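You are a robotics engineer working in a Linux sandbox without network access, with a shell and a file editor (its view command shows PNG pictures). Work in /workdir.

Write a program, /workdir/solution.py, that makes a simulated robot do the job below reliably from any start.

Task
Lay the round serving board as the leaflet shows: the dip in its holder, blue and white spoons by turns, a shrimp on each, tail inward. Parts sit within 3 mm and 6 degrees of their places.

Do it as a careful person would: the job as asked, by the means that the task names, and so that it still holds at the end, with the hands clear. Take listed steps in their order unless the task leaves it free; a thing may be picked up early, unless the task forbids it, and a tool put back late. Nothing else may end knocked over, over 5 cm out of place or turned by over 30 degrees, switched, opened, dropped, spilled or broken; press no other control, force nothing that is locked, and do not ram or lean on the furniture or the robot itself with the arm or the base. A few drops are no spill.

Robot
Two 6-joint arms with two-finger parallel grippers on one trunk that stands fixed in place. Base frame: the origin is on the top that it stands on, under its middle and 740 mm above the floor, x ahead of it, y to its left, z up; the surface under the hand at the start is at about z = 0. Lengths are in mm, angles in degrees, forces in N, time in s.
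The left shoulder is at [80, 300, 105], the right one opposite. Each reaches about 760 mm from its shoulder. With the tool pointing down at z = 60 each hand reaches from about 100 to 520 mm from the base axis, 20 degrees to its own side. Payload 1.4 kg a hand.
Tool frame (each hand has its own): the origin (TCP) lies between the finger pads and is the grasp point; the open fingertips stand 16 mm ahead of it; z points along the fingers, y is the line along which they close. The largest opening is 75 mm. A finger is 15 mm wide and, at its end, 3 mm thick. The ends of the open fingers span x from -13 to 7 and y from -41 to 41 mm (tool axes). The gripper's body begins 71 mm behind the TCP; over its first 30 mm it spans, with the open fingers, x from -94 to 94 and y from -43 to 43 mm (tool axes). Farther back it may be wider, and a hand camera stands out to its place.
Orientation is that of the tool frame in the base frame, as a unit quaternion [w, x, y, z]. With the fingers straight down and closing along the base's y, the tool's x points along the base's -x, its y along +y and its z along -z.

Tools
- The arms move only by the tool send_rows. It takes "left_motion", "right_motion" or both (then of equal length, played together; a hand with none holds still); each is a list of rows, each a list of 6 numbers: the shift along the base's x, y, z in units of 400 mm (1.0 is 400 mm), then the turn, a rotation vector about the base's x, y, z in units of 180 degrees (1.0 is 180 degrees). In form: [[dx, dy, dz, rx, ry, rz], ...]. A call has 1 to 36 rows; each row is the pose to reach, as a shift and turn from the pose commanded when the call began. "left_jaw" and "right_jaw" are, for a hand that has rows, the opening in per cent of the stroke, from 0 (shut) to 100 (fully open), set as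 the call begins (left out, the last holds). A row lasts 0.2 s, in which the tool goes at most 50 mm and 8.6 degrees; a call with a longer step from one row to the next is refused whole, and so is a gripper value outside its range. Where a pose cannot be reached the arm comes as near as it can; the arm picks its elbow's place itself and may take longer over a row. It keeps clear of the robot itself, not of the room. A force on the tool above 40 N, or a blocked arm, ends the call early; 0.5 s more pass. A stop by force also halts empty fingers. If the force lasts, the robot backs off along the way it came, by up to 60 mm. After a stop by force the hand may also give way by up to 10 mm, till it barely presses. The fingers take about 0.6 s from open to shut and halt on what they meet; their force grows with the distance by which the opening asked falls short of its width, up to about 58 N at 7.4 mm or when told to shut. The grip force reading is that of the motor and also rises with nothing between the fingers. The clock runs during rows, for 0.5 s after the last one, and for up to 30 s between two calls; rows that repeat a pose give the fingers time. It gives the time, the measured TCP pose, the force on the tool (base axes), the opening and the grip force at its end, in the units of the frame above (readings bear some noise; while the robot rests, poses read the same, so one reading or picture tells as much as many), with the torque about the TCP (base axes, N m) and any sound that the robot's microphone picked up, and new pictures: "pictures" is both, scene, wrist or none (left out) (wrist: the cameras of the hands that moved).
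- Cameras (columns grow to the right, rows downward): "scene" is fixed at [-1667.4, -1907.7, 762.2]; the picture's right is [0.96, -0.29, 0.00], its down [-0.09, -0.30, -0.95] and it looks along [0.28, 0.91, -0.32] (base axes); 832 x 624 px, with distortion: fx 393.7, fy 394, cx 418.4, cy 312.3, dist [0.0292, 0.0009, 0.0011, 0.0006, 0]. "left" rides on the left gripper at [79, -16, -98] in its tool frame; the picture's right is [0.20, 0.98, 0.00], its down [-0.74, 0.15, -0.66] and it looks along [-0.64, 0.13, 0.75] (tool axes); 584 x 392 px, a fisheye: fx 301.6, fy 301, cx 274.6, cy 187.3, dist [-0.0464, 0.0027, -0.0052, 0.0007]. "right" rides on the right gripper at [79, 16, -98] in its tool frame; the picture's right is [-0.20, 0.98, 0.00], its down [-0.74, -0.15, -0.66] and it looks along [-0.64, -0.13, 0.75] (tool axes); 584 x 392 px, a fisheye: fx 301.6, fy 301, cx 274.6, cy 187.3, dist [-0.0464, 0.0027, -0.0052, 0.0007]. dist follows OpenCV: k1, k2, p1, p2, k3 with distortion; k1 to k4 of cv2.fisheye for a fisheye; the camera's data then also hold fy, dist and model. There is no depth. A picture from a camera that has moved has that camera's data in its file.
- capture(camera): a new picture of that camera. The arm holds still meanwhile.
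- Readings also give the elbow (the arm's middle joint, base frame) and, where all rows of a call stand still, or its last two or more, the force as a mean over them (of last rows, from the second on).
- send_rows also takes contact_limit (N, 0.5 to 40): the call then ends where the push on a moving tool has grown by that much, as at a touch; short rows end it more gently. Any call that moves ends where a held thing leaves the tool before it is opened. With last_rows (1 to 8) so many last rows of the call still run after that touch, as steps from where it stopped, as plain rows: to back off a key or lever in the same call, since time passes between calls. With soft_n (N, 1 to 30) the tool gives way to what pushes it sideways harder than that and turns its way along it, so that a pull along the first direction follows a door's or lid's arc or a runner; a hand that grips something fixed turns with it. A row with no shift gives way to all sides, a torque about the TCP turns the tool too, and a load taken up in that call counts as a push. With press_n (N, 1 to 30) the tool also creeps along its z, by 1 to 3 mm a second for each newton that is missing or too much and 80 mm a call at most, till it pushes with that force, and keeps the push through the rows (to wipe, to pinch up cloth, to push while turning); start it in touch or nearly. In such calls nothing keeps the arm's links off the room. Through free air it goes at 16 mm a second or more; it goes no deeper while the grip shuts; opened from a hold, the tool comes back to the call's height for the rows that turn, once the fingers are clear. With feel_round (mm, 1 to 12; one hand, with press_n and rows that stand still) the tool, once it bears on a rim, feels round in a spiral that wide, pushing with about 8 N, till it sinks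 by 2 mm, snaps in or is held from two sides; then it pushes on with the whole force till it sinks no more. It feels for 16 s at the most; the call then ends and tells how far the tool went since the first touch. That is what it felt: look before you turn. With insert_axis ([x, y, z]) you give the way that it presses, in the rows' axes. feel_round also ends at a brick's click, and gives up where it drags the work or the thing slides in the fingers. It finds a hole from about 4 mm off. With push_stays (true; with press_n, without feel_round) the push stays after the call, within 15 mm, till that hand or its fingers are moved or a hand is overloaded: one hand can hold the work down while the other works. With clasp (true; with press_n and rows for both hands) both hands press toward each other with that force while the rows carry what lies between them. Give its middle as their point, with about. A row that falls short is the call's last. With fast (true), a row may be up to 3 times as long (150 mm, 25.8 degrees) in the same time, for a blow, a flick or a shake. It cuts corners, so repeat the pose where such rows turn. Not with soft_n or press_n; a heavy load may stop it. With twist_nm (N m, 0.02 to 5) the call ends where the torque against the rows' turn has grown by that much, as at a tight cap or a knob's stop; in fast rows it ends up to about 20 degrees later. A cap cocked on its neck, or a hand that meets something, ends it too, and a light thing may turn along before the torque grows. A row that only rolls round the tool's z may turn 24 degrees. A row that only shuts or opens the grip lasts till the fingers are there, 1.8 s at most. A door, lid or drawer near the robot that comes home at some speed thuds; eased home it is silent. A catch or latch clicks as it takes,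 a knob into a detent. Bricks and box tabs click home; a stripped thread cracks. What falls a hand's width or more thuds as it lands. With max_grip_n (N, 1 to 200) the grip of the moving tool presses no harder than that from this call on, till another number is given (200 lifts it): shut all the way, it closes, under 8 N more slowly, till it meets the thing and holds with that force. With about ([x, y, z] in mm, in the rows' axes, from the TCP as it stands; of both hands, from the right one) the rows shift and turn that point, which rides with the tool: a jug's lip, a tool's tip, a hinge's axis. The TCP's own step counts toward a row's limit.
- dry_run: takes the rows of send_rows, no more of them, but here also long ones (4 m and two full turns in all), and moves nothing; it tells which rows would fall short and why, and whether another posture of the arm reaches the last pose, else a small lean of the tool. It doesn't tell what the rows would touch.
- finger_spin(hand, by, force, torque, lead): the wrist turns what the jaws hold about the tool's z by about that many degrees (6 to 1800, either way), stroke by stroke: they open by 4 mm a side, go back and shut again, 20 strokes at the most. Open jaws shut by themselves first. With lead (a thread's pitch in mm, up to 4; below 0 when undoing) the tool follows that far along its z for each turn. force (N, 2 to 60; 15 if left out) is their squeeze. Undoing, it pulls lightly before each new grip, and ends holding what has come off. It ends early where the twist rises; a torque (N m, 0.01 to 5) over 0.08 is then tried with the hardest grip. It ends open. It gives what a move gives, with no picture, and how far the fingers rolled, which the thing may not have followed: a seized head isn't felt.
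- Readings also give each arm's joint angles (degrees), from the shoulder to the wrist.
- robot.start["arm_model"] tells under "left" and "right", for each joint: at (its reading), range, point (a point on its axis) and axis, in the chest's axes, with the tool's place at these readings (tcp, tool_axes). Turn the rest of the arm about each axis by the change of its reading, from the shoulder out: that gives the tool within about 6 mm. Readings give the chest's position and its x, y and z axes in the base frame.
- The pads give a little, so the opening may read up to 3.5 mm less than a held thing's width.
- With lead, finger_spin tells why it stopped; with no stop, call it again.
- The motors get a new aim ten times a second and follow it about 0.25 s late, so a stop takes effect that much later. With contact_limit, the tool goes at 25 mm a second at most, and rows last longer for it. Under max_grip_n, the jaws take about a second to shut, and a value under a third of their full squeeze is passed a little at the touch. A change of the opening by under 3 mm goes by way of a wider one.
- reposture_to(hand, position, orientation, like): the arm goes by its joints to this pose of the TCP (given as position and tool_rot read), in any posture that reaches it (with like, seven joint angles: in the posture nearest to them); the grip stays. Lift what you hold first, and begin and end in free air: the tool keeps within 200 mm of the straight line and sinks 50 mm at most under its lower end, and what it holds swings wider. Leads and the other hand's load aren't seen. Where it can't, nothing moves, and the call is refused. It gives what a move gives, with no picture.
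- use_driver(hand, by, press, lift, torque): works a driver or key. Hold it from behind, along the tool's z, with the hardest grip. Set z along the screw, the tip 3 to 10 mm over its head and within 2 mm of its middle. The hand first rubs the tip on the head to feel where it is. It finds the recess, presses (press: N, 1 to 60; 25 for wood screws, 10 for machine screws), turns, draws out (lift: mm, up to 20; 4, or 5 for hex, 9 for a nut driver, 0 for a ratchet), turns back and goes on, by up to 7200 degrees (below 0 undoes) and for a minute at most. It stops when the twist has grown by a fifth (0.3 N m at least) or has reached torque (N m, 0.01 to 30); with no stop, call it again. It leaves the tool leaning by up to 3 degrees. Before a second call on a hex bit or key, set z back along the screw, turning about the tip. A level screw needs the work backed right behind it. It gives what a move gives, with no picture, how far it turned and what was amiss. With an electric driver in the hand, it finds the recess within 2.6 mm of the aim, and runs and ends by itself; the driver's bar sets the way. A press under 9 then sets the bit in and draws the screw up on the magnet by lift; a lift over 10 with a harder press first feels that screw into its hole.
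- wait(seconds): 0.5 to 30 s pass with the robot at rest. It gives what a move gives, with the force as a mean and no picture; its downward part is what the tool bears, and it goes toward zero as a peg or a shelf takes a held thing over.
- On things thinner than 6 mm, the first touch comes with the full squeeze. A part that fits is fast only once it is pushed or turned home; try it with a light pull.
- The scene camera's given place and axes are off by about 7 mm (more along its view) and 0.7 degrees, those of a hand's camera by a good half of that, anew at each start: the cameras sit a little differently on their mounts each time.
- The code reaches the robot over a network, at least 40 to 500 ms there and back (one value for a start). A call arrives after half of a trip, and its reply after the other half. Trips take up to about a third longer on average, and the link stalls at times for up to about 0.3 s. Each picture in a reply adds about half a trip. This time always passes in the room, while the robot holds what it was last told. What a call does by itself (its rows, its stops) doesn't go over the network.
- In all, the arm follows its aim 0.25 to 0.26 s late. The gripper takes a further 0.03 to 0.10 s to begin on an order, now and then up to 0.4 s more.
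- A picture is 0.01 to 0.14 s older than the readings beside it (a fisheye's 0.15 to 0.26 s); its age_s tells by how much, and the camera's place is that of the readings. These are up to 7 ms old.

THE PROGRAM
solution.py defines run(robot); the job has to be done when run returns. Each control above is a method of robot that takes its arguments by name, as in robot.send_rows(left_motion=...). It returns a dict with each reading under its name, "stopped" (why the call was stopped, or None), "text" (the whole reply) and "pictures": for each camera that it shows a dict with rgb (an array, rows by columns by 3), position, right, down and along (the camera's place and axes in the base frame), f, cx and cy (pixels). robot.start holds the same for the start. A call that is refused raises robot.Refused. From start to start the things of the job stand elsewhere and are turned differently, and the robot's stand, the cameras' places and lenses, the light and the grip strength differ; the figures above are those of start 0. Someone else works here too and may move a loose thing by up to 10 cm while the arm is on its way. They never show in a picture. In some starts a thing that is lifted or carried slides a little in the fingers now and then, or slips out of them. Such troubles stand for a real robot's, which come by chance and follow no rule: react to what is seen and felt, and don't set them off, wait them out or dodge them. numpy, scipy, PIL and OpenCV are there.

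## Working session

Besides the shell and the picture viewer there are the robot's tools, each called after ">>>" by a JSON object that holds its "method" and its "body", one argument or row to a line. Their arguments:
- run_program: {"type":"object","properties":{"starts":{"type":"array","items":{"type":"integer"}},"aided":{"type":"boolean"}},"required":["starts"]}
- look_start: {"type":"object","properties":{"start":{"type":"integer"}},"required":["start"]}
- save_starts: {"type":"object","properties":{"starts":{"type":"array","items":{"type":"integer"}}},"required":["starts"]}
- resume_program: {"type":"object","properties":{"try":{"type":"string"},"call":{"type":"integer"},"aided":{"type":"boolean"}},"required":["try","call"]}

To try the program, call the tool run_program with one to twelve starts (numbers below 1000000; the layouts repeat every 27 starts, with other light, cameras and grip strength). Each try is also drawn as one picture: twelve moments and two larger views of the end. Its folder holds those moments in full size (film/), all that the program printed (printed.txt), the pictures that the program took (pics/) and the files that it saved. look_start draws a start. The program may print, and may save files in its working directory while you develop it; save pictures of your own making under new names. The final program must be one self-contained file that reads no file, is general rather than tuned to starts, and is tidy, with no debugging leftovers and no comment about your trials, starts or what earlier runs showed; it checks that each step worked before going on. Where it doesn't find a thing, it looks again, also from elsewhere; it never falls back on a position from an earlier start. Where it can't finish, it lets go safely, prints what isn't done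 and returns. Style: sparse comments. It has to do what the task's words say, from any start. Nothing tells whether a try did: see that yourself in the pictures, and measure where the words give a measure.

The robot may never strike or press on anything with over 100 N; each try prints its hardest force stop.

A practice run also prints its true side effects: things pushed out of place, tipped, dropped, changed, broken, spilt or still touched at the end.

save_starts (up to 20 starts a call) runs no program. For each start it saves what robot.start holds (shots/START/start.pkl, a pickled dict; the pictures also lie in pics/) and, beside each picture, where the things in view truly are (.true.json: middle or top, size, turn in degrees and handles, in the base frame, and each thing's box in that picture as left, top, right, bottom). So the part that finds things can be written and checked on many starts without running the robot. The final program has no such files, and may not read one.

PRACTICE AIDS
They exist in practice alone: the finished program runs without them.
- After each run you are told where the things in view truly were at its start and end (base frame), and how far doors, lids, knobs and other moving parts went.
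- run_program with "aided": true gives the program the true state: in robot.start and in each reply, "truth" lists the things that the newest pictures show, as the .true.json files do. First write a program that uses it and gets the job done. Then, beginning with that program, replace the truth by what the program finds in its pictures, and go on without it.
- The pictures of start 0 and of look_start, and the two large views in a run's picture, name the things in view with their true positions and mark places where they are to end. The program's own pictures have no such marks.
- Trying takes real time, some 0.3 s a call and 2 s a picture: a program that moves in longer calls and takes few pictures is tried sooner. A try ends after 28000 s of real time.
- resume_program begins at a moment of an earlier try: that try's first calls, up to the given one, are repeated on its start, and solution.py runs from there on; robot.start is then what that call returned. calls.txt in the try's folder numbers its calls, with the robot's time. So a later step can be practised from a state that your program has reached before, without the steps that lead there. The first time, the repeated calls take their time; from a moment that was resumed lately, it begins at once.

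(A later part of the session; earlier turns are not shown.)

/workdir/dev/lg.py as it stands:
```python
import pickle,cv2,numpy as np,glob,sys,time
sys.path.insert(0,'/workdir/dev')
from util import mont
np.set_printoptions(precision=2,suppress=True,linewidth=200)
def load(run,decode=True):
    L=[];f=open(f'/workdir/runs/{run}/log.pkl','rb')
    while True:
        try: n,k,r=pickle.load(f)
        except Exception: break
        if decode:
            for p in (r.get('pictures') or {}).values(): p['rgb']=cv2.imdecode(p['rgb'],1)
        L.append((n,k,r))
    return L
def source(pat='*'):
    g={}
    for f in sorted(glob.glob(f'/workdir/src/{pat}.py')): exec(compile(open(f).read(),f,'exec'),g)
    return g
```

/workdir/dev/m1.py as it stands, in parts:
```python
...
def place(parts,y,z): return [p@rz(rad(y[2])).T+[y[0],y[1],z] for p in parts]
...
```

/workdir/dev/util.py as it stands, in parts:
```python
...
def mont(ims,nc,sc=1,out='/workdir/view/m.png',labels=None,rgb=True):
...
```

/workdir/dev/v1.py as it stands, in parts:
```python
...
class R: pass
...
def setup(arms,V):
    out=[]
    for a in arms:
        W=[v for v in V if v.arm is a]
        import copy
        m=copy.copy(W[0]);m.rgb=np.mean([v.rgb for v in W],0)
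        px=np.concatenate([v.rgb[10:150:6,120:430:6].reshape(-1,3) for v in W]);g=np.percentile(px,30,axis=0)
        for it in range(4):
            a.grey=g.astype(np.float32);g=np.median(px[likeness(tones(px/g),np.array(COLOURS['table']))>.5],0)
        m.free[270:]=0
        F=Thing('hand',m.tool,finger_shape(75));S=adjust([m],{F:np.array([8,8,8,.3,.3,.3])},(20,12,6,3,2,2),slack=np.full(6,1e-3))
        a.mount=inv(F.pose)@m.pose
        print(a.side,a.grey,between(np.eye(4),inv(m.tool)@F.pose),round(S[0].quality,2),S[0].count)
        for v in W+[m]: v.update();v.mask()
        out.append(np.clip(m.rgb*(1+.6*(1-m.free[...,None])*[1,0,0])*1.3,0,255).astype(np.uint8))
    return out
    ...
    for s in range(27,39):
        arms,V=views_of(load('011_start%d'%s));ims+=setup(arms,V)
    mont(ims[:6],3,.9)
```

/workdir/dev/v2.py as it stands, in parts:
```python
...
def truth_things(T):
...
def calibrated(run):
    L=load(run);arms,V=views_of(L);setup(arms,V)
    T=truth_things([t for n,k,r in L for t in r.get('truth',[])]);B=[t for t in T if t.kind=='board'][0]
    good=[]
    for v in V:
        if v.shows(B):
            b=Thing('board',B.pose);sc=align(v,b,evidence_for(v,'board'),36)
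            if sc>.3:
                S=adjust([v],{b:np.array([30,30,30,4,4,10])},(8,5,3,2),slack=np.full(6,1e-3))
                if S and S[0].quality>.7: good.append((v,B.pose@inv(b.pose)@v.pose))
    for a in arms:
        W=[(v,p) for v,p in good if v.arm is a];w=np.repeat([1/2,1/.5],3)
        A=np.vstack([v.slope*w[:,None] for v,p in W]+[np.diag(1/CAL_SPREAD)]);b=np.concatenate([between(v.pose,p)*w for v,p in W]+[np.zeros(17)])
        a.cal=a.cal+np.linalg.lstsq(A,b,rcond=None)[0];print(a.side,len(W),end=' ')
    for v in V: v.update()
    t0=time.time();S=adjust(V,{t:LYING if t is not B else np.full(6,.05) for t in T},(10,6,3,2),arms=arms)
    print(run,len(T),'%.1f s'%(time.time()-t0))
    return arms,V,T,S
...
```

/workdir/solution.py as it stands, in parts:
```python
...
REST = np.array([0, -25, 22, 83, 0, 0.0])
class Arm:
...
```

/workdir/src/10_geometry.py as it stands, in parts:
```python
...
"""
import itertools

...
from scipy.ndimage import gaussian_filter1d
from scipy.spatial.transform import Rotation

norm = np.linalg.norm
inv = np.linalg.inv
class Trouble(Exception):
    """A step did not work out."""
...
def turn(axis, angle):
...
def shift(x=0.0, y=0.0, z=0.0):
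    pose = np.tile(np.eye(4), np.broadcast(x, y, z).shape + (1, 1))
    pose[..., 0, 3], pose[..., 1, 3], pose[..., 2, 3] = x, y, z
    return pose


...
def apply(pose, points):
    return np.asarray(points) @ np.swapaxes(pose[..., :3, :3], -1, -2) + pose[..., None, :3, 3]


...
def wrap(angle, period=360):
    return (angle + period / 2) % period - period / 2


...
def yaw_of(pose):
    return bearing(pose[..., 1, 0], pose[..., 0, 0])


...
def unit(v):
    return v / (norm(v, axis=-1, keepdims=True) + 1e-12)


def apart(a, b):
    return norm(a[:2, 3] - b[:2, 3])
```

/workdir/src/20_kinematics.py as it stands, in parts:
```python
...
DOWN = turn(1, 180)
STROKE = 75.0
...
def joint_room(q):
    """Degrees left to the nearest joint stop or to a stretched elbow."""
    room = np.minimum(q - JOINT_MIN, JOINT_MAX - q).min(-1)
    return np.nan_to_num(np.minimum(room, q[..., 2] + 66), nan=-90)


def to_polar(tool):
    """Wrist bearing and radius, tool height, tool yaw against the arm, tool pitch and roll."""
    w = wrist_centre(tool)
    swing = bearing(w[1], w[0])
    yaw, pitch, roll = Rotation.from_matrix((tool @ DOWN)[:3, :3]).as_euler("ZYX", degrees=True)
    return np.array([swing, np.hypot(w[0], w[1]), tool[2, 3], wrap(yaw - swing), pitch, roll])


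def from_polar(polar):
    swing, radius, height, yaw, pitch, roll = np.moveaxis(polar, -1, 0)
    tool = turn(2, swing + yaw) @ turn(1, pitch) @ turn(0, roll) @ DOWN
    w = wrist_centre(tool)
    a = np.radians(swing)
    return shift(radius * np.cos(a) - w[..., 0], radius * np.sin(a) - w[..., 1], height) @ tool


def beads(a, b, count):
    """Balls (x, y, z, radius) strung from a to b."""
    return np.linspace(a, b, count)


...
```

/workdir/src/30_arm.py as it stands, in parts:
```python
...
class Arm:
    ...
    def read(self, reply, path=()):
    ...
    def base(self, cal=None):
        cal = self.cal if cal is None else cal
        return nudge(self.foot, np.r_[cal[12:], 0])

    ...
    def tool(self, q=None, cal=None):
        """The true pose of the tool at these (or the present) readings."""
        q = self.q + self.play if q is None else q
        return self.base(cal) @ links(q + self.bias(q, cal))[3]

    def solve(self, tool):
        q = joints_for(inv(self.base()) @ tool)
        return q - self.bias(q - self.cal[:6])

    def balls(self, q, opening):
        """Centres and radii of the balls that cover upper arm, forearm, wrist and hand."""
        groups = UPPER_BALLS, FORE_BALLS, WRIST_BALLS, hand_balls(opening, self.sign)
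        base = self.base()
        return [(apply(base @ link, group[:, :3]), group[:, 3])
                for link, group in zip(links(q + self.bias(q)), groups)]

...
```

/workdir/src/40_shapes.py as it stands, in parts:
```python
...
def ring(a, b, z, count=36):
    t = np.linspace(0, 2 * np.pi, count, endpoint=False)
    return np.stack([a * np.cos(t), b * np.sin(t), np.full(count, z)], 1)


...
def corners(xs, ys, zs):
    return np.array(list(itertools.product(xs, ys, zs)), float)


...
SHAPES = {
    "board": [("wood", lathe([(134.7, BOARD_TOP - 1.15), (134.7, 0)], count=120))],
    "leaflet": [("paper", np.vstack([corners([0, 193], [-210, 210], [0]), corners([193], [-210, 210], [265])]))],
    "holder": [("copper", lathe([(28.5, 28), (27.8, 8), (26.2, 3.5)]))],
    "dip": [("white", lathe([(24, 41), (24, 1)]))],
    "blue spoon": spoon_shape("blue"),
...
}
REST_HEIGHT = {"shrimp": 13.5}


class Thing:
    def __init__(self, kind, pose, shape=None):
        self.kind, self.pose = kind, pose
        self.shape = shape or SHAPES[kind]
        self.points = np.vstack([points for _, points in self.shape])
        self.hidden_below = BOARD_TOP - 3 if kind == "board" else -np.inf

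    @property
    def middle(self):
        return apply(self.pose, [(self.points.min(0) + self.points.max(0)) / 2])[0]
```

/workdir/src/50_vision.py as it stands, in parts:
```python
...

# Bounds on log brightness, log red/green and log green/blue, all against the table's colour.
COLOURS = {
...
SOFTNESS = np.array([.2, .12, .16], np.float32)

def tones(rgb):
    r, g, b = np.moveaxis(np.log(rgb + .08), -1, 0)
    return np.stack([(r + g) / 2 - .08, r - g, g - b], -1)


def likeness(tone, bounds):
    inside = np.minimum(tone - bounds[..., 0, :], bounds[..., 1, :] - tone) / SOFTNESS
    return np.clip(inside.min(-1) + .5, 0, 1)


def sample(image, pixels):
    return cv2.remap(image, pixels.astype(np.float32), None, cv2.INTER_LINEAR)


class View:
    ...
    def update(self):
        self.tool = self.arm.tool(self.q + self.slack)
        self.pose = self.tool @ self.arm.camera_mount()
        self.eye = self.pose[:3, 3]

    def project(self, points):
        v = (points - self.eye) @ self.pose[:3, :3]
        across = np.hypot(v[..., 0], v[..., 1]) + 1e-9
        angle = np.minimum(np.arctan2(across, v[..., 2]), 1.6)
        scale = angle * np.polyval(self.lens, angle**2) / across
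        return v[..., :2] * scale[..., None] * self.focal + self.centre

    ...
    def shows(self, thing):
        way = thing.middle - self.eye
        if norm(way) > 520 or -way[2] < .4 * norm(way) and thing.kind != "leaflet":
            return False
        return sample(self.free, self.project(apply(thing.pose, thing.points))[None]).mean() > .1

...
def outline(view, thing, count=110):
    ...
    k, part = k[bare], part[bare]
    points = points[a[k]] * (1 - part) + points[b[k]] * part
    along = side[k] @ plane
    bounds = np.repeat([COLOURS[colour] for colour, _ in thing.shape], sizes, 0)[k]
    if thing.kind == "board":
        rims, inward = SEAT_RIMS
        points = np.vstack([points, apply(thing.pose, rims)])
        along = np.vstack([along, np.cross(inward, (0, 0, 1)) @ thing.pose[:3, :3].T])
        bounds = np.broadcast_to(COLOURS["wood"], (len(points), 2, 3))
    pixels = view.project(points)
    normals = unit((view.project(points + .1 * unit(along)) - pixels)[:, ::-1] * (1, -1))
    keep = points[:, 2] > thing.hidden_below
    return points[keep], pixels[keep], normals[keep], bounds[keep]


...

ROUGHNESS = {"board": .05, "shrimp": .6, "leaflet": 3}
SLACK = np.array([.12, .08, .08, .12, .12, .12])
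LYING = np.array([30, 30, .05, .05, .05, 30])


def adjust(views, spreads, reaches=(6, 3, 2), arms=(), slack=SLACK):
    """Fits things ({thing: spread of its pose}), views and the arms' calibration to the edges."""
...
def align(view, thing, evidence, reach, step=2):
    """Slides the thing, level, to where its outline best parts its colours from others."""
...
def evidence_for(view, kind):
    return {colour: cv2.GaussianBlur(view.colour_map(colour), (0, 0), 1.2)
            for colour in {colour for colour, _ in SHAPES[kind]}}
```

```bash
cd /workdir && python - <<'E'
p='/workdir/src/50_vision.py';s=open(p).read()
a=s.index('# Bounds on log');b=s.index('def tones')
s=s[:a]+'''# Lower bounds, upper bounds and their softness, for log brightness, log red/green and
# log green/blue, all taken against the colour of the table.
COLOURS = {
    "table": ((-.9, -.08, -.1), (.35, .1, .12), (.2, .06, .06)),
    "black": ((-9, -.5, -.5), (-.25, .5, .5), (.2, .1, .1)),
    "wood": ((.12, .14, .2), (9, .48, .7), (.3, .1, .15)),
    "white": ((.2, -.12, -.15), (9, .2, .17), (.7, .1, .1)),
    "blue": ((-9, -9, -9), (9, .1, -.22), (.2, .1, .3)),
    "copper": ((-9, .34, 0), (9, 9, 9), (.2, .3, .1)),
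    "crust": ((-9, .22, .48), (9, .62, 9), (.2, .1, .4)),
    "flesh": ((.4, .17, 0), (9, .6, .33), (.5, .1, .1)),
    "red": ((-.2, .56, 0), (9, 9, .85), (.2, .3, .1)),
}


'''+s[b:]
s=s.replace("- tone) / SOFTNESS","- tone) / bounds[..., 2, :]").replace("(len(points), 2, 3)","(len(points), 3, 3)")
s=s.replace(''' and thing.kind != "leaflet"''','').replace(', "leaflet": 3}','}')
s+='''CELL = 4.0


def cells(x0, x1, y0, y1):
    return np.stack(np.meshgrid(np.arange(x0, x1, CELL), np.arange(y0, y1, CELL), [0.0], indexing="ij"), -1)[:, :, 0]


TABLE = cells(-160, 720, -1020, 1020)


def top_view(views, area, colour, height):
    """How much the views show this colour over the cells: on average, and at the most."""
    total, weights, most = np.zeros((3,) + area.shape[:2])
    for view in views:
        way = area + (0, 0, height) - view.eye
        near = (norm(way, axis=2) < 560) & (-way[..., 2] > .33 * norm(way, axis=2))
        pixels = np.full(area.shape[:2] + (2,), -9.0)
        pixels[near] = view.project(view.eye + way[near])
        near &= sample(view.free, pixels) > .99
        like = likeness(tones(sample(view.rgb, pixels)[near] / view.arm.grey), np.array(COLOURS[colour]))
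        weight = -way[near, 2] * (300 / norm(way[near], axis=1))**3 / 300
        total[near] += weight * like
        weights[near] += weight
        most[near] = np.maximum(most[near], like)
    return total / (weights + .02), most


# The colour by which a thing is first noticed, the height where it shows and half its width.
PATCHES = {
    "board": ("wood", 23, 120), "holder": ("copper", 22, 28), "dip": ("red", 36, 18),
    "blue spoon": ("blue", 16, 24), "white spoon": ("white", 16, 24), "shrimp": ("crust", 16, 16),
}
HEADINGS = {"board": range(0, 60, 6), "holder": [0], "dip": [0]}


def patches(views, area, kind):
    """Places where the thing's colour stands out, the clearest first."""
    colour, height, size = PATCHES[kind]
    mean, _ = top_view(views, area, colour, height)
    inner, outer = (cv2.GaussianBlur(mean, (0, 0), f * size / CELL) for f in (.5, 1.3))
    contrast = inner - outer
    peaks = (contrast >= cv2.dilate(contrast, np.ones((9, 9)))) & (contrast > .08)
    return area[peaks][np.argsort(-contrast[peaks])]


def agreement(sights):
    """How well the outline was found, over all views that show it."""
    weights = [s.share**2 * (250 / norm(s.view.eye - s.thing.middle))**2 for s in sights]
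    return np.dot(weights, [s.quality for s in sights]) / (sum(weights) + .05)


def recognise(views, kind, place, slack=SLACK):
    """The best fit of a thing of this kind near the place, and its agreement."""
    around = place + ring(*[2 * min(PATCHES[kind][2], 50)] * 2, 20) * np.linspace(0, 1, 4)[:, None, None]

    def clearness(view):
        way = place - view.eye
        return sample(view.free, view.project(around)).mean()**3 * -way[2] / max(norm(way), 200)**3

    view = max(views, key=clearness)
    evidence = evidence_for(view, kind)
    trials = [Thing(kind, shift(*place[:2], REST_HEIGHT.get(kind, 0)) @ turn(2, heading))
              for heading in HEADINGS.get(kind, range(0, 360, 15))]
    reach = 48 if kind == "board" else 2 * int(2600 / norm(place - view.eye))
    thing = max(trials, key=lambda trial: align(view, trial, evidence, reach))
    align(view, thing, evidence, 6, 1)
    spread = {thing: LYING + (0, 0, 2 * (kind == "shrimp"), 0, 0, 0)}
    adjust([copy.copy(view)], spread, (8, 4), slack=slack)
    showing = [copy.copy(v) for v in sorted(views, key=clearness)[-6:] if v.shows(thing)]
    return thing, agreement(adjust(showing, spread, slack=slack))


'''
open(p,'w').write(s)
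p='/workdir/src/10_geometry.py';s=open(p).read();s=s.replace('import itertools','import copy\nimport itertools');open(p,'w').write(s)
p='/workdir/src/40_shapes.py';s=open(p).read();s=s.replace('("paper", np','("white", np');open(p,'w').write(s)
E
cd dev && python v2.py | head -22 && cat > v3.py <<'E'
from v2 import *
import v1;v1.print=lambda *a:0
ims=[]
for s in (27,29,32,37):
    arms,V,T,S=calibrated('011_start%d'%s)
    t0=time.time();m,mx=top_view(V,TABLE,'table',0);w,_=top_view(V,TABLE,'white',0);print(time.time()-t0)
    ims.append((np.dstack([w*(1-mx),mx*.7,m])[::-1,::-1]*255).astype(np.uint8))
    for kind in PATCHES:
        t0=time.time();o=[]
        for p in patches(V,TABLE,kind)[:10]:
            t,q=recognise(V,kind,p);d=min((apart(t.pose,x.pose),abs(wrap(yaw_of(t.pose)-yaw_of(x.pose)))) for x in T if x.kind==kind)
            o.append('%.2f%s'%(q,'(%.1f,%.0f)'%d if d[0]<30 else ''))
        print(kind,*o,'%.1fs'%(time.time()-t0))
mont(ims,2,1.7)
E
python v3.py
```

```text
left 4 right 5 011_start27 15 1.8 s
left 2 right 6 011_start28 15 1.8 s
left 0 right 7 011_start29 15 1.7 s
left 6 right 0 011_start30 15 1.1 s
left 0 right 2 011_start31 15 1.1 s
left 8 right 1 011_start32 15 1.2 s
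left 0 right 5 011_start33 15 1.2 s
left 0 right 5 011_start34 15 1.1 s
left 0 right 5 011_start35 15 1.1 s
left 2 right 6 011_start36 15 1.4 s
left 6 right 5 011_start37 15 1.4 s
left 0 right 3 011_start38 15 1.1 s
board 12 [-0.  0. -0.] [0.   0.   0.01] [0.   0.   0.01] quality [0.83 0.91 1.  ]
blue spoon 36 [0.21 0.04 0.17] [0.92 1.04 0.52] [1.96 2.18 1.17] quality [0.08 0.7  0.82]
shrimp 72 [-0.43 -0.14 -0.25] [1.15 1.49 0.67] [4.26 3.5  2.  ] quality [0.51 0.67 0.85]
white spoon 36 [0.53 0.44 0.2 ] [1.77 2.39 0.9 ] [4.33 6.36 2.24] quality [0.03 0.4  0.89]
holder 12 [-0.18  0.53  1.27] [1.48 1.35 9.1 ] [ 3.6   3.12 22.48] quality [0.33 0.74 0.88]
dip 12 [-0.16  0.78  1.86] [1.2  1.61 8.17] [ 3.57  3.28 25.13] quality [0.59 0.64 0.77]
[ 0.07  0.45 -0.2   0.32 -0.02 -0.34  0.08  0.05  0.02  0.04 -0.1  -0.04 -0.79  1.38 -3.33  0.08 -0.66]
[0.53 0.27 0.31 2.01 1.52 1.8  0.06 0.07 0.04 0.14 0.18 0.05 8.53 4.27 1.85 0.37 0.44]
[0.07 0.04 0.03 0.07 0.06 0.06]
blue spoon blue in       [-1.03 -0.6  -0.16  0.18  0.47] [-0.5  -0.37 -0.23 -0.13 -0.05] [-0.65 -0.58 -0.49 -0.37 -0.21]
left 4 right 5 011_start27 15 1.0 s
0.9763479232788086
board 0.95(0.4,120) 0.00 0.09 0.09 0.08 3.7s
holder 0.90(0.5,95) 0.00 0.19 0.24 0.00 0.00 0.17 0.26 0.23 0.19 1.2s
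dip 0.85(0.1,167) 0.00 0.00 0.24 0.12 0.07 0.00 0.03 0.00 0.00 1.1s
blue spoon 0.87(0.4,0) 0.82(0.9,0) 0.85(0.4,0) 0.19 0.26 0.15 1.2s
white spoon 0.91(2.0,0) 0.97(0.6,0) 0.45(0.2,180) 0.00 0.21 0.27 0.29 0.29 0.15 0.10 1.5s
shrimp 0.93(1.5,0) 0.97(1.3,0) 0.87(0.3,0) 0.77(1.1,0) 0.81(0.6,0) 0.76(0.3,0) 0.46 0.00 0.40 0.27 1.9s
left 0 right 7 011_start29 15 1.1 s
0.9860200881958008
board 0.97(0.4,120) 0.07 0.07 0.04 0.09 0.09 0.04 5.1s
holder 0.35 0.77(0.8,128) 0.26 0.22 0.00 0.30 0.33 0.30 0.25 0.18 1.1s
dip 0.87(0.5,14) 0.26 0.06 0.01 0.29 0.07 0.25 0.9s
blue spoon 0.84(0.4,0) 0.80(0.8,0) 0.82(0.9,0) 0.8s
white spoon 0.87(0.8,0) 0.93(0.6,0) 0.90(0.6,0) 0.27 0.21 0.26 0.36 0.20 0.21 0.26 1.6s
shrimp 0.79(1.6,0) 0.85(4.7,0) 0.85(0.9,0) 0.27 0.81(4.9,0) 0.79(2.1,0) 0.32 0.27 0.39 0.28 1.7s
left 8 right 1 011_start32 15 1.1 s
1.0402195453643799
board 0.97(0.3,120) 0.01 0.08 0.15 0.06 0.05 4.1s
holder 0.82(0.5,120) 0.28 0.41 0.00 0.24 0.14 0.10 0.16 0.18 0.22 1.1s
dip 0.66(0.7,106) 0.00 0.02 0.07 0.00 0.02 0.00 0.00 0.00 0.00 1.1s
blue spoon 0.77(1.5,0) 0.82(0.6,0) 0.82(0.9,0) 0.20 0.22 0.14 1.2s
white spoon 0.40 0.00 0.85(1.6,0) 0.00 0.94(0.4,0) 0.33 0.19 0.34 0.00 0.00 1.3s
shrimp 0.93(0.4,0) 0.89(0.3,0) 0.80(0.2,0) 0.85(1.2,0) 0.87(0.1,0) 0.82(0.1,0) 0.00 0.45 0.35 0.36 2.3s
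left 6 right 5 011_start37 15 1.1 s
1.0671303272247314
board 0.96(0.3,60) 0.00 0.07 0.06 0.02 0.03 4.2s
holder 0.90(2.2,63) 0.34 0.27 0.17 0.00 0.20 0.23 0.15 0.20 0.23 1.3s
dip 0.82(1.0,79) 0.00 0.20 0.00 0.19 0.03 0.00 0.15 0.00 0.00 1.1s
blue spoon 0.91(0.4,0) 0.81(0.4,0) 0.82(0.7,0) 0.26 0.20 0.28 1.5s
white spoon 0.26 0.95(0.5,0) 0.94(0.2,0) 0.00 0.93(0.3,0) 0.27 0.31 0.22 0.20 0.22 1.8s
shrimp 0.96(1.4,0) 0.97(1.5,0) 0.97(0.8,0) 0.84(2.5,0) 0.89(0.5,0) 0.86(0.6,0) 0.44 0.27 0.27 0.00 2.2s
```

View /workdir/view/m.png

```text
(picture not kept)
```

```bash
cd /workdir && python - <<'E'
p='/workdir/src/50_vision.py';s=open(p).read()
s=s.replace('''    "blue": (''','''    "china": ((.48, -.12, -.15), (9, .16, .15), (.8, .1, .1)),
    "blue": (''')
s=s.replace('"white spoon": ("white", 16, 24)','"white spoon": ("china", 16, 24)')
a=s.index('def recognise')
s=s[:a]+'''def clearest(views, place, size):
    """The views, those first that show the place best."""
    around = place + ring(size, size, 20) * np.linspace(0, 1, 4)[:, None, None]

    def clearness(view):
        way = place - view.eye
        return sample(view.free, view.project(around)).mean()**3 * -way[2] / max(norm(way), 200)**3

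    return sorted(views, key=clearness, reverse=True)


def recognise(views, kind, place):
    """The best fit of a part of this kind near the place, and its agreement."""
    views = clearest(views, place, 2 * PATCHES[kind][2])[:6]
    evidence = evidence_for(views[0], kind)
    trials = [Thing(kind, shift(*place[:2], REST_HEIGHT.get(kind, 0)) @ turn(2, heading))
              for heading in ([0] if kind in ROUND else range(0, 360, 15))]
    reach = 2 * int(2600 / max(norm(place - views[0].eye), 150))
    scores = np.array([align(views[0], trial, evidence, reach) for trial in trials])
    scores[(scores < np.roll(scores, 1)) | (scores < np.roll(scores, -1))] = 0
    fits = [(None, 0)]
    for k in np.argsort(-scores)[:3]:
        if scores[k] > max(.1, .6 * scores.max()):
            thing = trials[k]
            align(views[0], thing, evidence, 6, 1)
            adjust([copy.copy(views[0])], {thing: lying(thing)}, (8, 4))
            fits.append((thing, agreement(adjust([copy.copy(v) for v in views], {thing: lying(thing)}))))
    return max(fits, key=lambda fit: fit[1])


def board_in(view, guesses):
    """The board's pose as this view alone shows it, or None."""
    evidence = evidence_for(view, "board")
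    board = max((Thing("board", pose) for pose in guesses), key=lambda b: align(view, b, evidence, 48, 3))
    sights = adjust([view], {board: np.array([30, 30, 30, 4, 4, 10])}, (8, 5, 3, 2), slack=RIGID)
    return board.pose if sights and sights[0].quality > .7 and sights[0].share > .35 else None


def find_leaflets(bare, views):
    """Leaflets, from their straight front edges and their ends on the table."""
    paper = top_view(views, TABLE, "white", 0)[0] * (1 - bare)
    window = cells(-80, 81, -260, 261)
    headings = np.arange(-12, 13, 2)
    scores = []
    for heading in headings:
        x, y, _ = np.moveaxis(window @ turn(2, heading)[:3, :3], -1, 0)
        face = (x > 0) & (x < 24) & (abs(y) < 210)
        before = (x <= 0) & (x > -12) & (abs(y) < 210)
        beside = (x > 0) & (x < 24) & (abs(abs(y) - 230) < 20)
        scores.append(cv2.filter2D(paper, -1, face / face.sum() - before / before.sum() - .2 * beside / beside.sum())
                      * np.sqrt(np.maximum(cv2.filter2D(bare, -1, before / before.sum()), 0)))
    best, leaflets = np.max(scores, 0), []
    while best.max() > .42:
        at = np.unravel_index(best.argmax(), best.shape)
        leaflets.append(Thing("leaflet", shift(*TABLE[at]) @ turn(2, headings[np.argmax(scores, 0)[at]])))
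        leaflets[-1].score = best.max()
        best[norm((TABLE - TABLE[at]) * (2, 1, 1), axis=2) < 400] = 0
    return leaflets


'''
s=s.replace('HEADINGS = {"board": range(0, 60, 6), "holder": [0], "dip": [0]}\n','')
s=s.replace('''LYING = np.array([30, 30, .05, .05, .05, 30])
''','''RIGID = np.full(6, 1e-3)


def lying(thing):
    """The spread of the pose of a thing that lies on the table or the tray."""
    return np.array([30, 30, 2 if thing.kind == "shrimp" else .05, .05, .05, .01 if thing.kind in ROUND else 30])
''')
open(p,'w').write(s)
p='/workdir/src/40_shapes.py';s=open(p).read()
s=s.replace('REST_HEIGHT = {"shrimp": 13.5}','REST_HEIGHT = {"shrimp": 13.5}\nROUND = ("holder", "dip")');open(p,'w').write(s)
E
cd dev && sed -i 's/t:LYING if/t:lying(t) if/' v2.py && cat > v3.py <<'E'
from v2 import *
import v1,v2;v1.print=v2.print=lambda *a,**k:0
for s in range(27,39):
    arms,V,T,S=calibrated('011_start%d'%s)
    L=load('011_start%d'%s,False);print(s,{(*t['centre'][:2],t['yaw'],*t['size']) for n,k,r in L for t in r['truth'] if 'leaf' in t['name']})
    m,mx=top_view(V,TABLE,'table',0)
    print('   ',[(*apply(l.pose,[[96.5,0,0]])[0,:2].round().tolist(),round(yaw_of(l.pose)-90),round(float(l.score),2)) for l in find_leaflets(mx,V)])
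    for kind in list(PATCHES)[1:]:
        t0=time.time();o=[];f=0
        for i,p in enumerate(patches(V,TABLE,kind)[:30]):
            t,q=recognise(V,kind,p)
            if t is None: continue
            d=min((apart(t.pose,x.pose),abs(wrap(yaw_of(t.pose)-yaw_of(x.pose)))*(kind not in ROUND)) for x in T if x.kind==kind)
            if max(d)<12: o.append((q,i))
            else: f=max(f,q)
        print('  %s %d/%d %.2f #%d f%.2f'%(kind[:5],len(o),sum(x.kind==kind for x in T),min(o or[(0,)])[0],max([i for q,i in o]+[0]),f),end='')
    print()
E
python v3.py; python - <<'E'
import pickle
print([ (s,len(pickle.load(open(f'/workdir/shots/{s}/start.pkl','rb')).get('truth',[]))) for s in range(2)])
import json,glob
print([(s,len([t for t in json.load(open(glob.glob(f'/workdir/shots/{s}/pics/*left*.true.json')[0]))['things'] if any(k in t['name'] for k in('spoon','shrimp','dip','board'))])) for s in range(27)])
E
```

```text
27 set()
    [(608.0, 5.0, -94, 0.73)]
  holde 1/1 0.89 #0 f0.29  dip 1/1 0.86 #0 f0.24  blue  3/3 0.81 #2 f0.25  white 3/3 0.91 #2 f0.31  shrim 6/6 0.77 #5 f0.45
28 set()
    [(604.0, -63.0, -92, 0.62)]
  holde 1/1 0.88 #0 f0.25  dip 1/1 0.94 #0 f0.28  blue  3/3 0.83 #2 f0.24  white 3/3 0.92 #2 f0.33  shrim 6/6 0.75 #5 f0.45
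29 set()
    [(600.0, -383.0, -94, 0.56), (532.0, 631.0, -88, 0.55)]
  holde 1/1 0.81 #1 f0.34  dip 1/1 0.86 #0 f0.29  blue  3/3 0.80 #2 f0.00  white 3/3 0.88 #2 f0.34  shrim 6/6 0.41 #12 f0.33
30 {(599.0, 230.0, -90.0, 420.0, 193.0, 265.0)}
    [(608.0, 233.0, -92, 0.62)]
  holde 1/1 0.81 #0 f0.51  dip 1/1 0.74 #0 f0.20  blue  3/3 0.80 #2 f0.22  white 3/3 0.81 #2 f0.34  shrim 6/6 0.78 #5 f0.43
31 {(543.0, -372.0, -89.0, 420.0, 193.0, 265.0)}
    [(528.0, 628.0, -90, 0.64)]
  holde 1/1 0.80 #0 f0.32  dip 1/1 0.52 #0 f0.18  blue  3/3 0.81 #2 f0.22  white 3/3 0.76 #2 f0.45  shrim 6/6 0.51 #8 f0.31
32 {(601.0, 254.0, -91.0, 420.0, 193.0, 265.0)}
    [(612.0, 269.0, -92, 0.64)]
  holde 1/1 0.84 #0 f0.48  dip 1/1 0.66 #0 f0.07  blue  3/3 0.77 #2 f0.22  white 2/3 0.88 #1 f0.39  shrim 6/6 0.82 #5 f0.50
33 {(610.0, -290.0, -89.0, 420.0, 193.0, 265.0)}
    [(616.0, -292.0, -90, 0.73)]
  holde 1/1 0.90 #0 f0.31  dip 1/1 0.71 #0 f0.33  blue  3/3 0.78 #2 f0.00  white 3/3 0.87 #2 f0.38  shrim 6/6 0.67 #5 f0.36
34 {(600.0, -422.0, -89.0, 420.0, 193.0, 265.0)}
    [(608.0, -436.0, -90, 0.66), (540.0, 647.0, -88, 0.45)]
  holde 1/1 0.79 #0 f0.28  dip 1/1 0.71 #0 f0.24  blue  3/3 0.72 #2 f0.00  white 2/3 0.74 #2 f0.76  shrim 6/6 0.65 #6 f0.29
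35 set()
    [(612.0, -253.0, -88, 0.58), (536.0, 639.0, -88, 0.56)]
  holde 1/1 0.87 #0 f0.34  dip 1/1 0.56 #0 f0.12  blue  3/3 0.86 #2 f0.22  white 3/3 0.72 #2 f0.52  shrim 6/6 0.64 #8 f0.36
36 {(591.0, -81.0, -91.0, 420.0, 193.0, 265.0)}
    [(600.0, -99.0, -92, 0.57)]
  holde 1/1 0.89 #0 f0.31  dip 1/1 0.76 #0 f0.38  blue  3/3 0.87 #2 f0.24  white 3/3 0.94 #2 f0.40  shrim 6/6 0.82 #5 f0.47
37 set()
    [(604.0, 32.0, -90, 0.77)]
  holde 1/1 0.91 #0 f0.30  dip 1/1 0.82 #0 f0.21  blue  3/3 0.82 #2 f0.29  white 3/3 0.93 #2 f0.35  shrim 6/6 0.84 #5 f0.45
38 set()
    [(532.0, 639.0, -88, 0.55)]
  holde 1/1 0.83 #0 f0.30  dip 1/1 0.77 #0 f0.13  blue  3/3 0.81 #2 f0.20  white 3/3 0.88 #2 f0.32  shrim 6/6 0.63 #8 f0.34
[(0, 0), (1, 0)]
[(0, 15), (1, 15), (2, 14), (3, 15), (4, 15), (5, 15), (6, 15), (7, 14), (8, 14), (9, 15), (10, 15), (11, 14), (12, 14), (13, 14), (14, 15), (15, 15), (16, 15), (17, 15), (18, 15), (19, 14), (20, 15), (21, 14), (22, 14), (23, 15), (24, 15), (25, 15), (26, 15)]
```

```bash
cd /workdir && python - <<'E'
p='/workdir/src/50_vision.py';s=open(p).read()
s=s.replace('paper = top_view(views, TABLE, "white", 0)[0] * (1 - bare)','paper = np.clip(3 * top_view(views, TABLE, "white", 0)[0] - .3, 0, 1) * (1 - bare)')
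a=s.index('        scores.append(cv2.filter2D(paper');b=s.index('    best, leaflets')
s=s[:a]+'''        kernel = face / face.sum() - before / before.sum() - .2 * beside / beside.sum()
        scores.append(cv2.filter2D(paper, -1, kernel) * (cv2.filter2D(bare, -1, before / before.sum()) > .2))
'''+s[b:]
open(p,'w').write(s)
p='/workdir/src/40_shapes.py';s=open(p).read()
s=s.replace('corners([0, 193], [-210, 210], [0]), corners([193], [-210, 210], [265])','corners([-6, 190], [-220, 220], [0]), corners([184], [-220, 220], [265])')
s=s.replace('''class Thing:''','''@functools.cache
def skin(kind):
    """Points that cover a thing's surface."""
    step = {"board": 7.0, "leaflet": 12.0}.get(kind, 4.0)
    cover = []
    for _, points in SHAPES[kind]:
        grid = corners(*(np.arange(lo, hi + step, step) for lo, hi in zip(points.min(0), points.max(0))))
        faces = ConvexHull(points).equations
        depth = grid @ faces[:, :3].T + faces[:, 3]
        near = abs(depth.max(1)) <= step / 2
        cover += [points, (grid - depth.max(1)[:, None] * faces[depth.argmax(1), :3])[near]]
    return np.vstack(cover)


class Thing:''')
open(p,'w').write(s)
p='/workdir/src/10_geometry.py';s=open(p).read()
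s=s.replace('import itertools','import functools\nimport itertools').replace('from scipy.spatial.transform','from scipy.optimize import linear_sum_assignment\nfrom scipy.spatial import ConvexHull, cKDTree\nfrom scipy.spatial.transform');open(p,'w').write(s)
E
cat > src/60_plan.py <<'E'
# Room to move in

POLE = np.vstack([beads((0, 0, 0, 53), (0, 0, 36, 55), 4), beads((0, 0, 55, 48), (0, 0, 90, 36), 3),
                  beads((0, 0, 105, 20), (-150, 0, 555, 20), 30)])
FOOT = np.vstack([beads((0, 0, -105, 43), (0, 0, -60, 42), 5), beads((0, 0, -40, 38), (0, 0, 0, 38), 3)])


def gap(balls, others):
    (centres, radii), (other_centres, other_radii) = balls, others
    squares = ((centres**2).sum(-1)[..., None] + (other_centres**2).sum(-1)[..., None, :]
               - 2 * centres @ np.swapaxes(other_centres, -1, -2))
    return (np.sqrt(abs(squares)) - radii[:, None] - other_radii).min((-1, -2))


def joined(groups):
    return np.concatenate([g[0] for g in groups], -2), np.concatenate([g[1] for g in groups])


class Space:
    """What an arm has to keep clear of: things, clutter, the table and the robot."""

    def __init__(self, things, clutter, postures):
        self.tree = cKDTree(np.vstack([apply(t.pose, skin(t.kind)) for t in things] + [clutter]))
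        self.postures = postures

    def room(self, arm, q, opening, load=None):
        """Clearance at these joint angles, negative also beyond the joints' range."""
        within = joint_room(q) > 1.5
        room = np.full(len(q), -99.0)
        if not within.any():
            return room
        upper, fore, wrist, hand = arm.balls(q[within], opening)
        if load is not None:
            hand = joined([hand, (apply(arm.tool(q[within]), load), np.full(len(load), 2.0))])
        moving = joined([fore, wrist, hand])
        fixed = [(POLE[:, :3], POLE[:, 3])] + [(apply(a.base(), FOOT[:, :3]), FOOT[:, 3]) for a in self.postures]
        for other, posture in self.postures.items():
            if other is not arm:
                fixed += [(c[::2], r[::2] + 12) for c, r in other.balls(posture, STROKE)]
        things = self.tree.query(moving[0], distance_upper_bound=65)[0]
        room[within] = np.min([(np.minimum(things, moving[0][..., 2]) - moving[1]).min(-1),
                               gap(moving, joined(fixed)) - 3, gap(hand, upper) - 3], 0)
        return np.minimum(room, 25)

    def route(self, arm, goal, load=None):
        """A dense joint path to the goal. With a load, the tool turns only about the vertical."""
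        ends = np.array([arm.aim, goal])
        a, b = (to_polar(inv(arm.foot) @ tool) for tool in arm.tool(ends))
        top = max(a[2], b[2])
        paths = [] if load is not None else [np.linspace(*ends, 40)]
        for radius, rise in itertools.product((None, 300, 240, 380, 190), (None, 0, 30, 60)):
            first, last = a.copy(), b.copy()
            if rise is not None:
                first[2] = last[2] = top + rise
            if radius is not None:
                first[1] = last[1] = radius
            polar = np.vstack([np.linspace(a, first, 8), np.linspace(first, last, 30), np.linspace(last, b, 8)])
            paths.append(arm.solve(arm.foot @ from_polar(polar)))
        if load is None:
            first, last = (np.r_[end[0], REST[1:]] for end in ends)
            paths.append(np.vstack([np.linspace(*pair, 20) for pair in ((ends[0], first), (first, last), (last, goal))]))
        spare = self.room(arm, ends, arm.opening, load) - 1
        options = []
        for path in paths:
            room = self.room(arm, path, arm.opening, load)
            away = abs(np.nan_to_num(path)[:, None] - ends).max(2)
            lack = (np.minimum((spare + 1.5 * away).min(1), 16) - room).max()
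            if lack <= 0:
                return path
            options.append((lack, path))
        lack, path = min(options, key=lambda option: option[0])
        if lack > 10:
            raise Trouble(f"the {arm.side} arm has no clear way")
        return path


# Grasps

PARKED = 90
WIDTH = {"holder": 56.5, "dip": 48.0, "blue spoon": 44.0, "white spoon": 44.0, "shrimp": 26.5}
# Height of the gripped spot on the part, and how far the fingers reach past it.
BITE = {"holder": (24, 14), "dip": (38, 8), "blue spoon": (18, 9), "white spoon": (18, 9), "shrimp": (0, 6)}
FINGERTIP = 13.0
HOVER = 60.0


def parked(arm):
    return np.r_[PARKED * arm.sign, REST[1:]]


def gape(kind):
    return min(WIDTH[kind] + (14 if kind == "shrimp" else 20), STROKE)


@functools.cache
def grasps(kind):
    """Tool poses in the part's frame, and what each costs."""
    height, past = BITE[kind]
    leans = (-30, -15, 0, 15, 30) if kind == "shrimp" else (0,)
    flip, lean, pitch = corners((0,) if kind in ROUND else (0, 180), leans, np.arange(-40, 41, 8)).T
    pads = shift(2, 0, past - FINGERTIP)
    poses = shift(z=height) @ turn(2, flip) @ turn(0, lean) @ turn(1, pitch) @ DOWN @ pads
    return poses, ((pitch + 4) / 24)**2 + (lean / 14)**2


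def raised(arm, tool, rise=HOVER):
    """Poses above the given ones, drawn in where the arm would otherwise be too short."""
    inward = unit((arm.foot[:3, 3] - tool[..., :3, 3]) * (1, 1, 0))
    best = None
    for back in (40, 25, 12, 0):
        pose = shift(*np.moveaxis((back * inward + (0, 0, HOVER)) * rise / HOVER, -1, 0)) @ tool
        within = joint_room(arm.solve(pose)) > 3
        best = pose if best is None else np.where(within[..., None, None], pose, best)
    return best


def effort(space, arm, tools, opening):
    """What it costs to stand at these tool poses and to come down on them; inf if it can't be done."""
    shape, tools = tools.shape[:-2], tools.reshape(-1, 4, 4)
    cost = np.full(len(tools), np.inf)
    q = arm.solve(tools)
    at = np.flatnonzero(joint_room(q) > 3)
    room = space.room(arm, q[at], opening)
    at, room = at[room > 1.5], room[room > 1.5]
    above = arm.solve(raised(arm, tools[at]))
    for part in (.35, 1):
        room = np.minimum(room, space.room(arm, q[at] + part * (above - q[at]), opening))
    stops = np.minimum(joint_room(q[at]), joint_room(above))
    cost[at] = np.where(room > 1.5, 4 / np.maximum(room, 1) + 4 / np.maximum(stops, 1), np.inf)
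    return cost.reshape(shape)


def stances(space, arm, kind, pose, opening):
    """For each grasp of a part at this pose: the cheapest tool pose, and its cost."""
    spins = turn(2, np.arange(0, 360, 15) if kind in ROUND else [0])
    tools = pose @ spins[:, None] @ grasps(kind)[0]
    cost = effort(space, arm, tools, opening)
    return tools[cost.argmin(0), np.arange(cost.shape[1])], cost.min(0) + grasps(kind)[1] / 2


E
cat > dev/p1.py <<'E'
from v2 import *
globals().update(source('[1-6]0*'))
import json,v2
v2.Thing=Thing
def layout(s):
    T=json.load(open(glob.glob(f'/workdir/shots/{s}/pics/*left*.true.json')[0]))['things']
    if s<12: T=T+[t for n,k,r in load('011_start%d'%(27+s),False) for t in r['truth']]
    o=truth_things(T);B=[t for t in o if t.kind=='board'][0]
    lf=[t for t in T if 'leaf' in t['name'] and abs(t['centre'][1]-B.pose[1,3])<150]
    o.append(Thing('leaflet',shift(*lf[0]['centre'][:2])@turn(2,lf[0]['yaw']+90)@shift(-90) if lf else shift(510,B.pose[1,3]+30)))
    r=R();r.start=pickle.load(open(f'/workdir/shots/{s}/start.pkl','rb'))
    return [Arm(r,x) for x in('left','right')],o,B
def goal(B,kind,k):
    if kind in ROUND: return B.pose@shift(z=20+4*(kind=='dip'))
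    return B.pose@turn(2,60*k)@shift(98,0,20+20*(kind=='shrimp'))
if __name__=='__main__':
  for s in range(27):
    arms,T,B=layout(s);post={a:parked(a) for a in arms};t0=time.time();out=[]
    placed=[]
    for kind in ('holder','dip','blue spoon','white spoon','shrimp'):
        parts=[t for t in T if t.kind==kind]
        P=np.array([[stances(sp,a,kind,t.pose,gape(kind))[1] for a in arms] for t in parts for sp in [Space([x for x in T if x is not t],np.zeros((0,3)),post)]])
        ks=[0] if kind in ROUND else range(6)
        G=np.array([[stances(sp,a,kind,goal(B,kind,k),WIDTH[kind]+8)[1] for a in arms] for k in ks for sp in [Space(T+[x for x in placed if apart(x.pose,goal(B,kind,k))>5],np.zeros((0,3)),post)]])
        placed+=[Thing(kind,goal(B,kind,k)) for k in ks]
        D=np.minimum((P[:,None]+G[None]).min((2,3)),99)
        nop=[t.pose[:2,3].round().tolist()+[round(yaw_of(t.pose))] for t,p in zip(parts,P) if p.min()==np.inf];nog=[goal(B,kind,k)[:2,3].round().tolist() for k,g in zip(ks,G) if g.min()==np.inf]
        rel=[int((d[linear_sum_assignment(d)]>98).sum()) for d in ([D[:,::2],D[:,1::2]] if 'spoon' in kind else [D])]
        out.append(kind[:2]+str(rel)+(' NOPICK'+str(nop) if nop else '')+(' NOGOAL'+str(nog) if nog else ''))
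        T=[t for t in T if t.kind!=kind]
    print(s,B.pose[:2,3],*out,'%.0fs'%(time.time()-t0))
E
cd dev && python p1.py
```

```text
0 [237. -57.] ho[0] di[0] bl[0, 0] wh[0, 0] sh[0] 2s
1 [ 262. -100.] ho[0] di[0] bl[0, 0] wh[0, 0] sh[0] 2s
2 [ 317. -366.] ho[0] di[0] bl[0, 0] wh[0, 0] sh[0] 1s
3 [288. 236.] ho[0] di[0] bl[0, 0] wh[0, 0] sh[0] 2s
4 [ 264. -376.] ho[0] di[0] bl[0, 0] wh[1, 1] sh[0] 1s
5 [306. 225.] ho[0] di[0] bl[0, 0] wh[1, 1] NOPICK[[500.0, 723.0, -37]] sh[0] 2s
6 [ 327. -269.] ho[0] di[0] bl[0, 0] wh[0, 0] sh[0] 2s
7 [ 275. -377.] ho[0] di[0] bl[0, 0] wh[2, 0] sh[0] 1s
8 [ 335. -357.] ho[0] di[0] bl[0, 0] wh[0, 0] sh[0] 1s
9 [279. -77.] ho[0] di[0] bl[1, 1] NOPICK[[69.0, 135.0, -100]] wh[0, 0] sh[0] 2s
10 [292.  20.] ho[0] di[0] bl[0, 0] wh[0, 0] sh[0] 2s
11 [ 264. -362.] ho[0] di[0] bl[0, 0] wh[0, 0] sh[0] 1s
12 [260.  34.] ho[0] di[0] bl[0, 0] wh[0, 0] sh[0] 2s
13 [270. 128.] ho[0] di[0] bl[0, 0] wh[0, 0] sh[0] 2s
14 [ 319. -254.] ho[0] di[0] bl[0, 0] wh[0, 0] sh[0] 2s
15 [ 296. -367.] ho[0] di[0] bl[0, 0] wh[0, 0] sh[0] 1s
16 [313. 189.] ho[0] di[0] bl[0, 0] wh[1, 1] NOPICK[[435.0, 704.0, 130]] sh[0] 2s
17 [321. -66.] ho[0] di[0] bl[0, 0] wh[0, 0] sh[0] 2s
18 [266. 271.] ho[0] di[0] bl[0, 0] wh[1, 0] sh[0] 2s
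19 [ 278. -343.] ho[0] di[0] bl[0, 0] wh[0, 0] sh[0] 1s
20 [300. 221.] ho[0] di[0] bl[0, 0] wh[0, 0] sh[0] 2s
21 [347. 242.] ho[0] di[0] bl[0, 0] wh[1, 1] NOPICK[[449.0, 680.0, -55]] sh[0] 1s
22 [ 315. -410.] ho[0] di[0] bl[0, 0] wh[1, 0] sh[1] NOPICK[[243.0, -871.0, 22]] 1s
23 [318. 210.] ho[0] di[0] bl[0, 0] wh[0, 0] sh[0] 2s
24 [303. 252.] ho[0] di[0] bl[0, 0] wh[0, 0] sh[1] 2s
25 [275. 249.] ho[0] di[0] bl[0, 0] wh[1, 1] NOPICK[[506.0, 627.0, 115]] sh[1] 2s
26 [327. 239.] ho[1] NOPICK[[582.0, 508.0, 107]] di[0] bl[0, 0] wh[1, 1] NOPICK[[479.0, 698.0, -40]] sh[1] 2s
```

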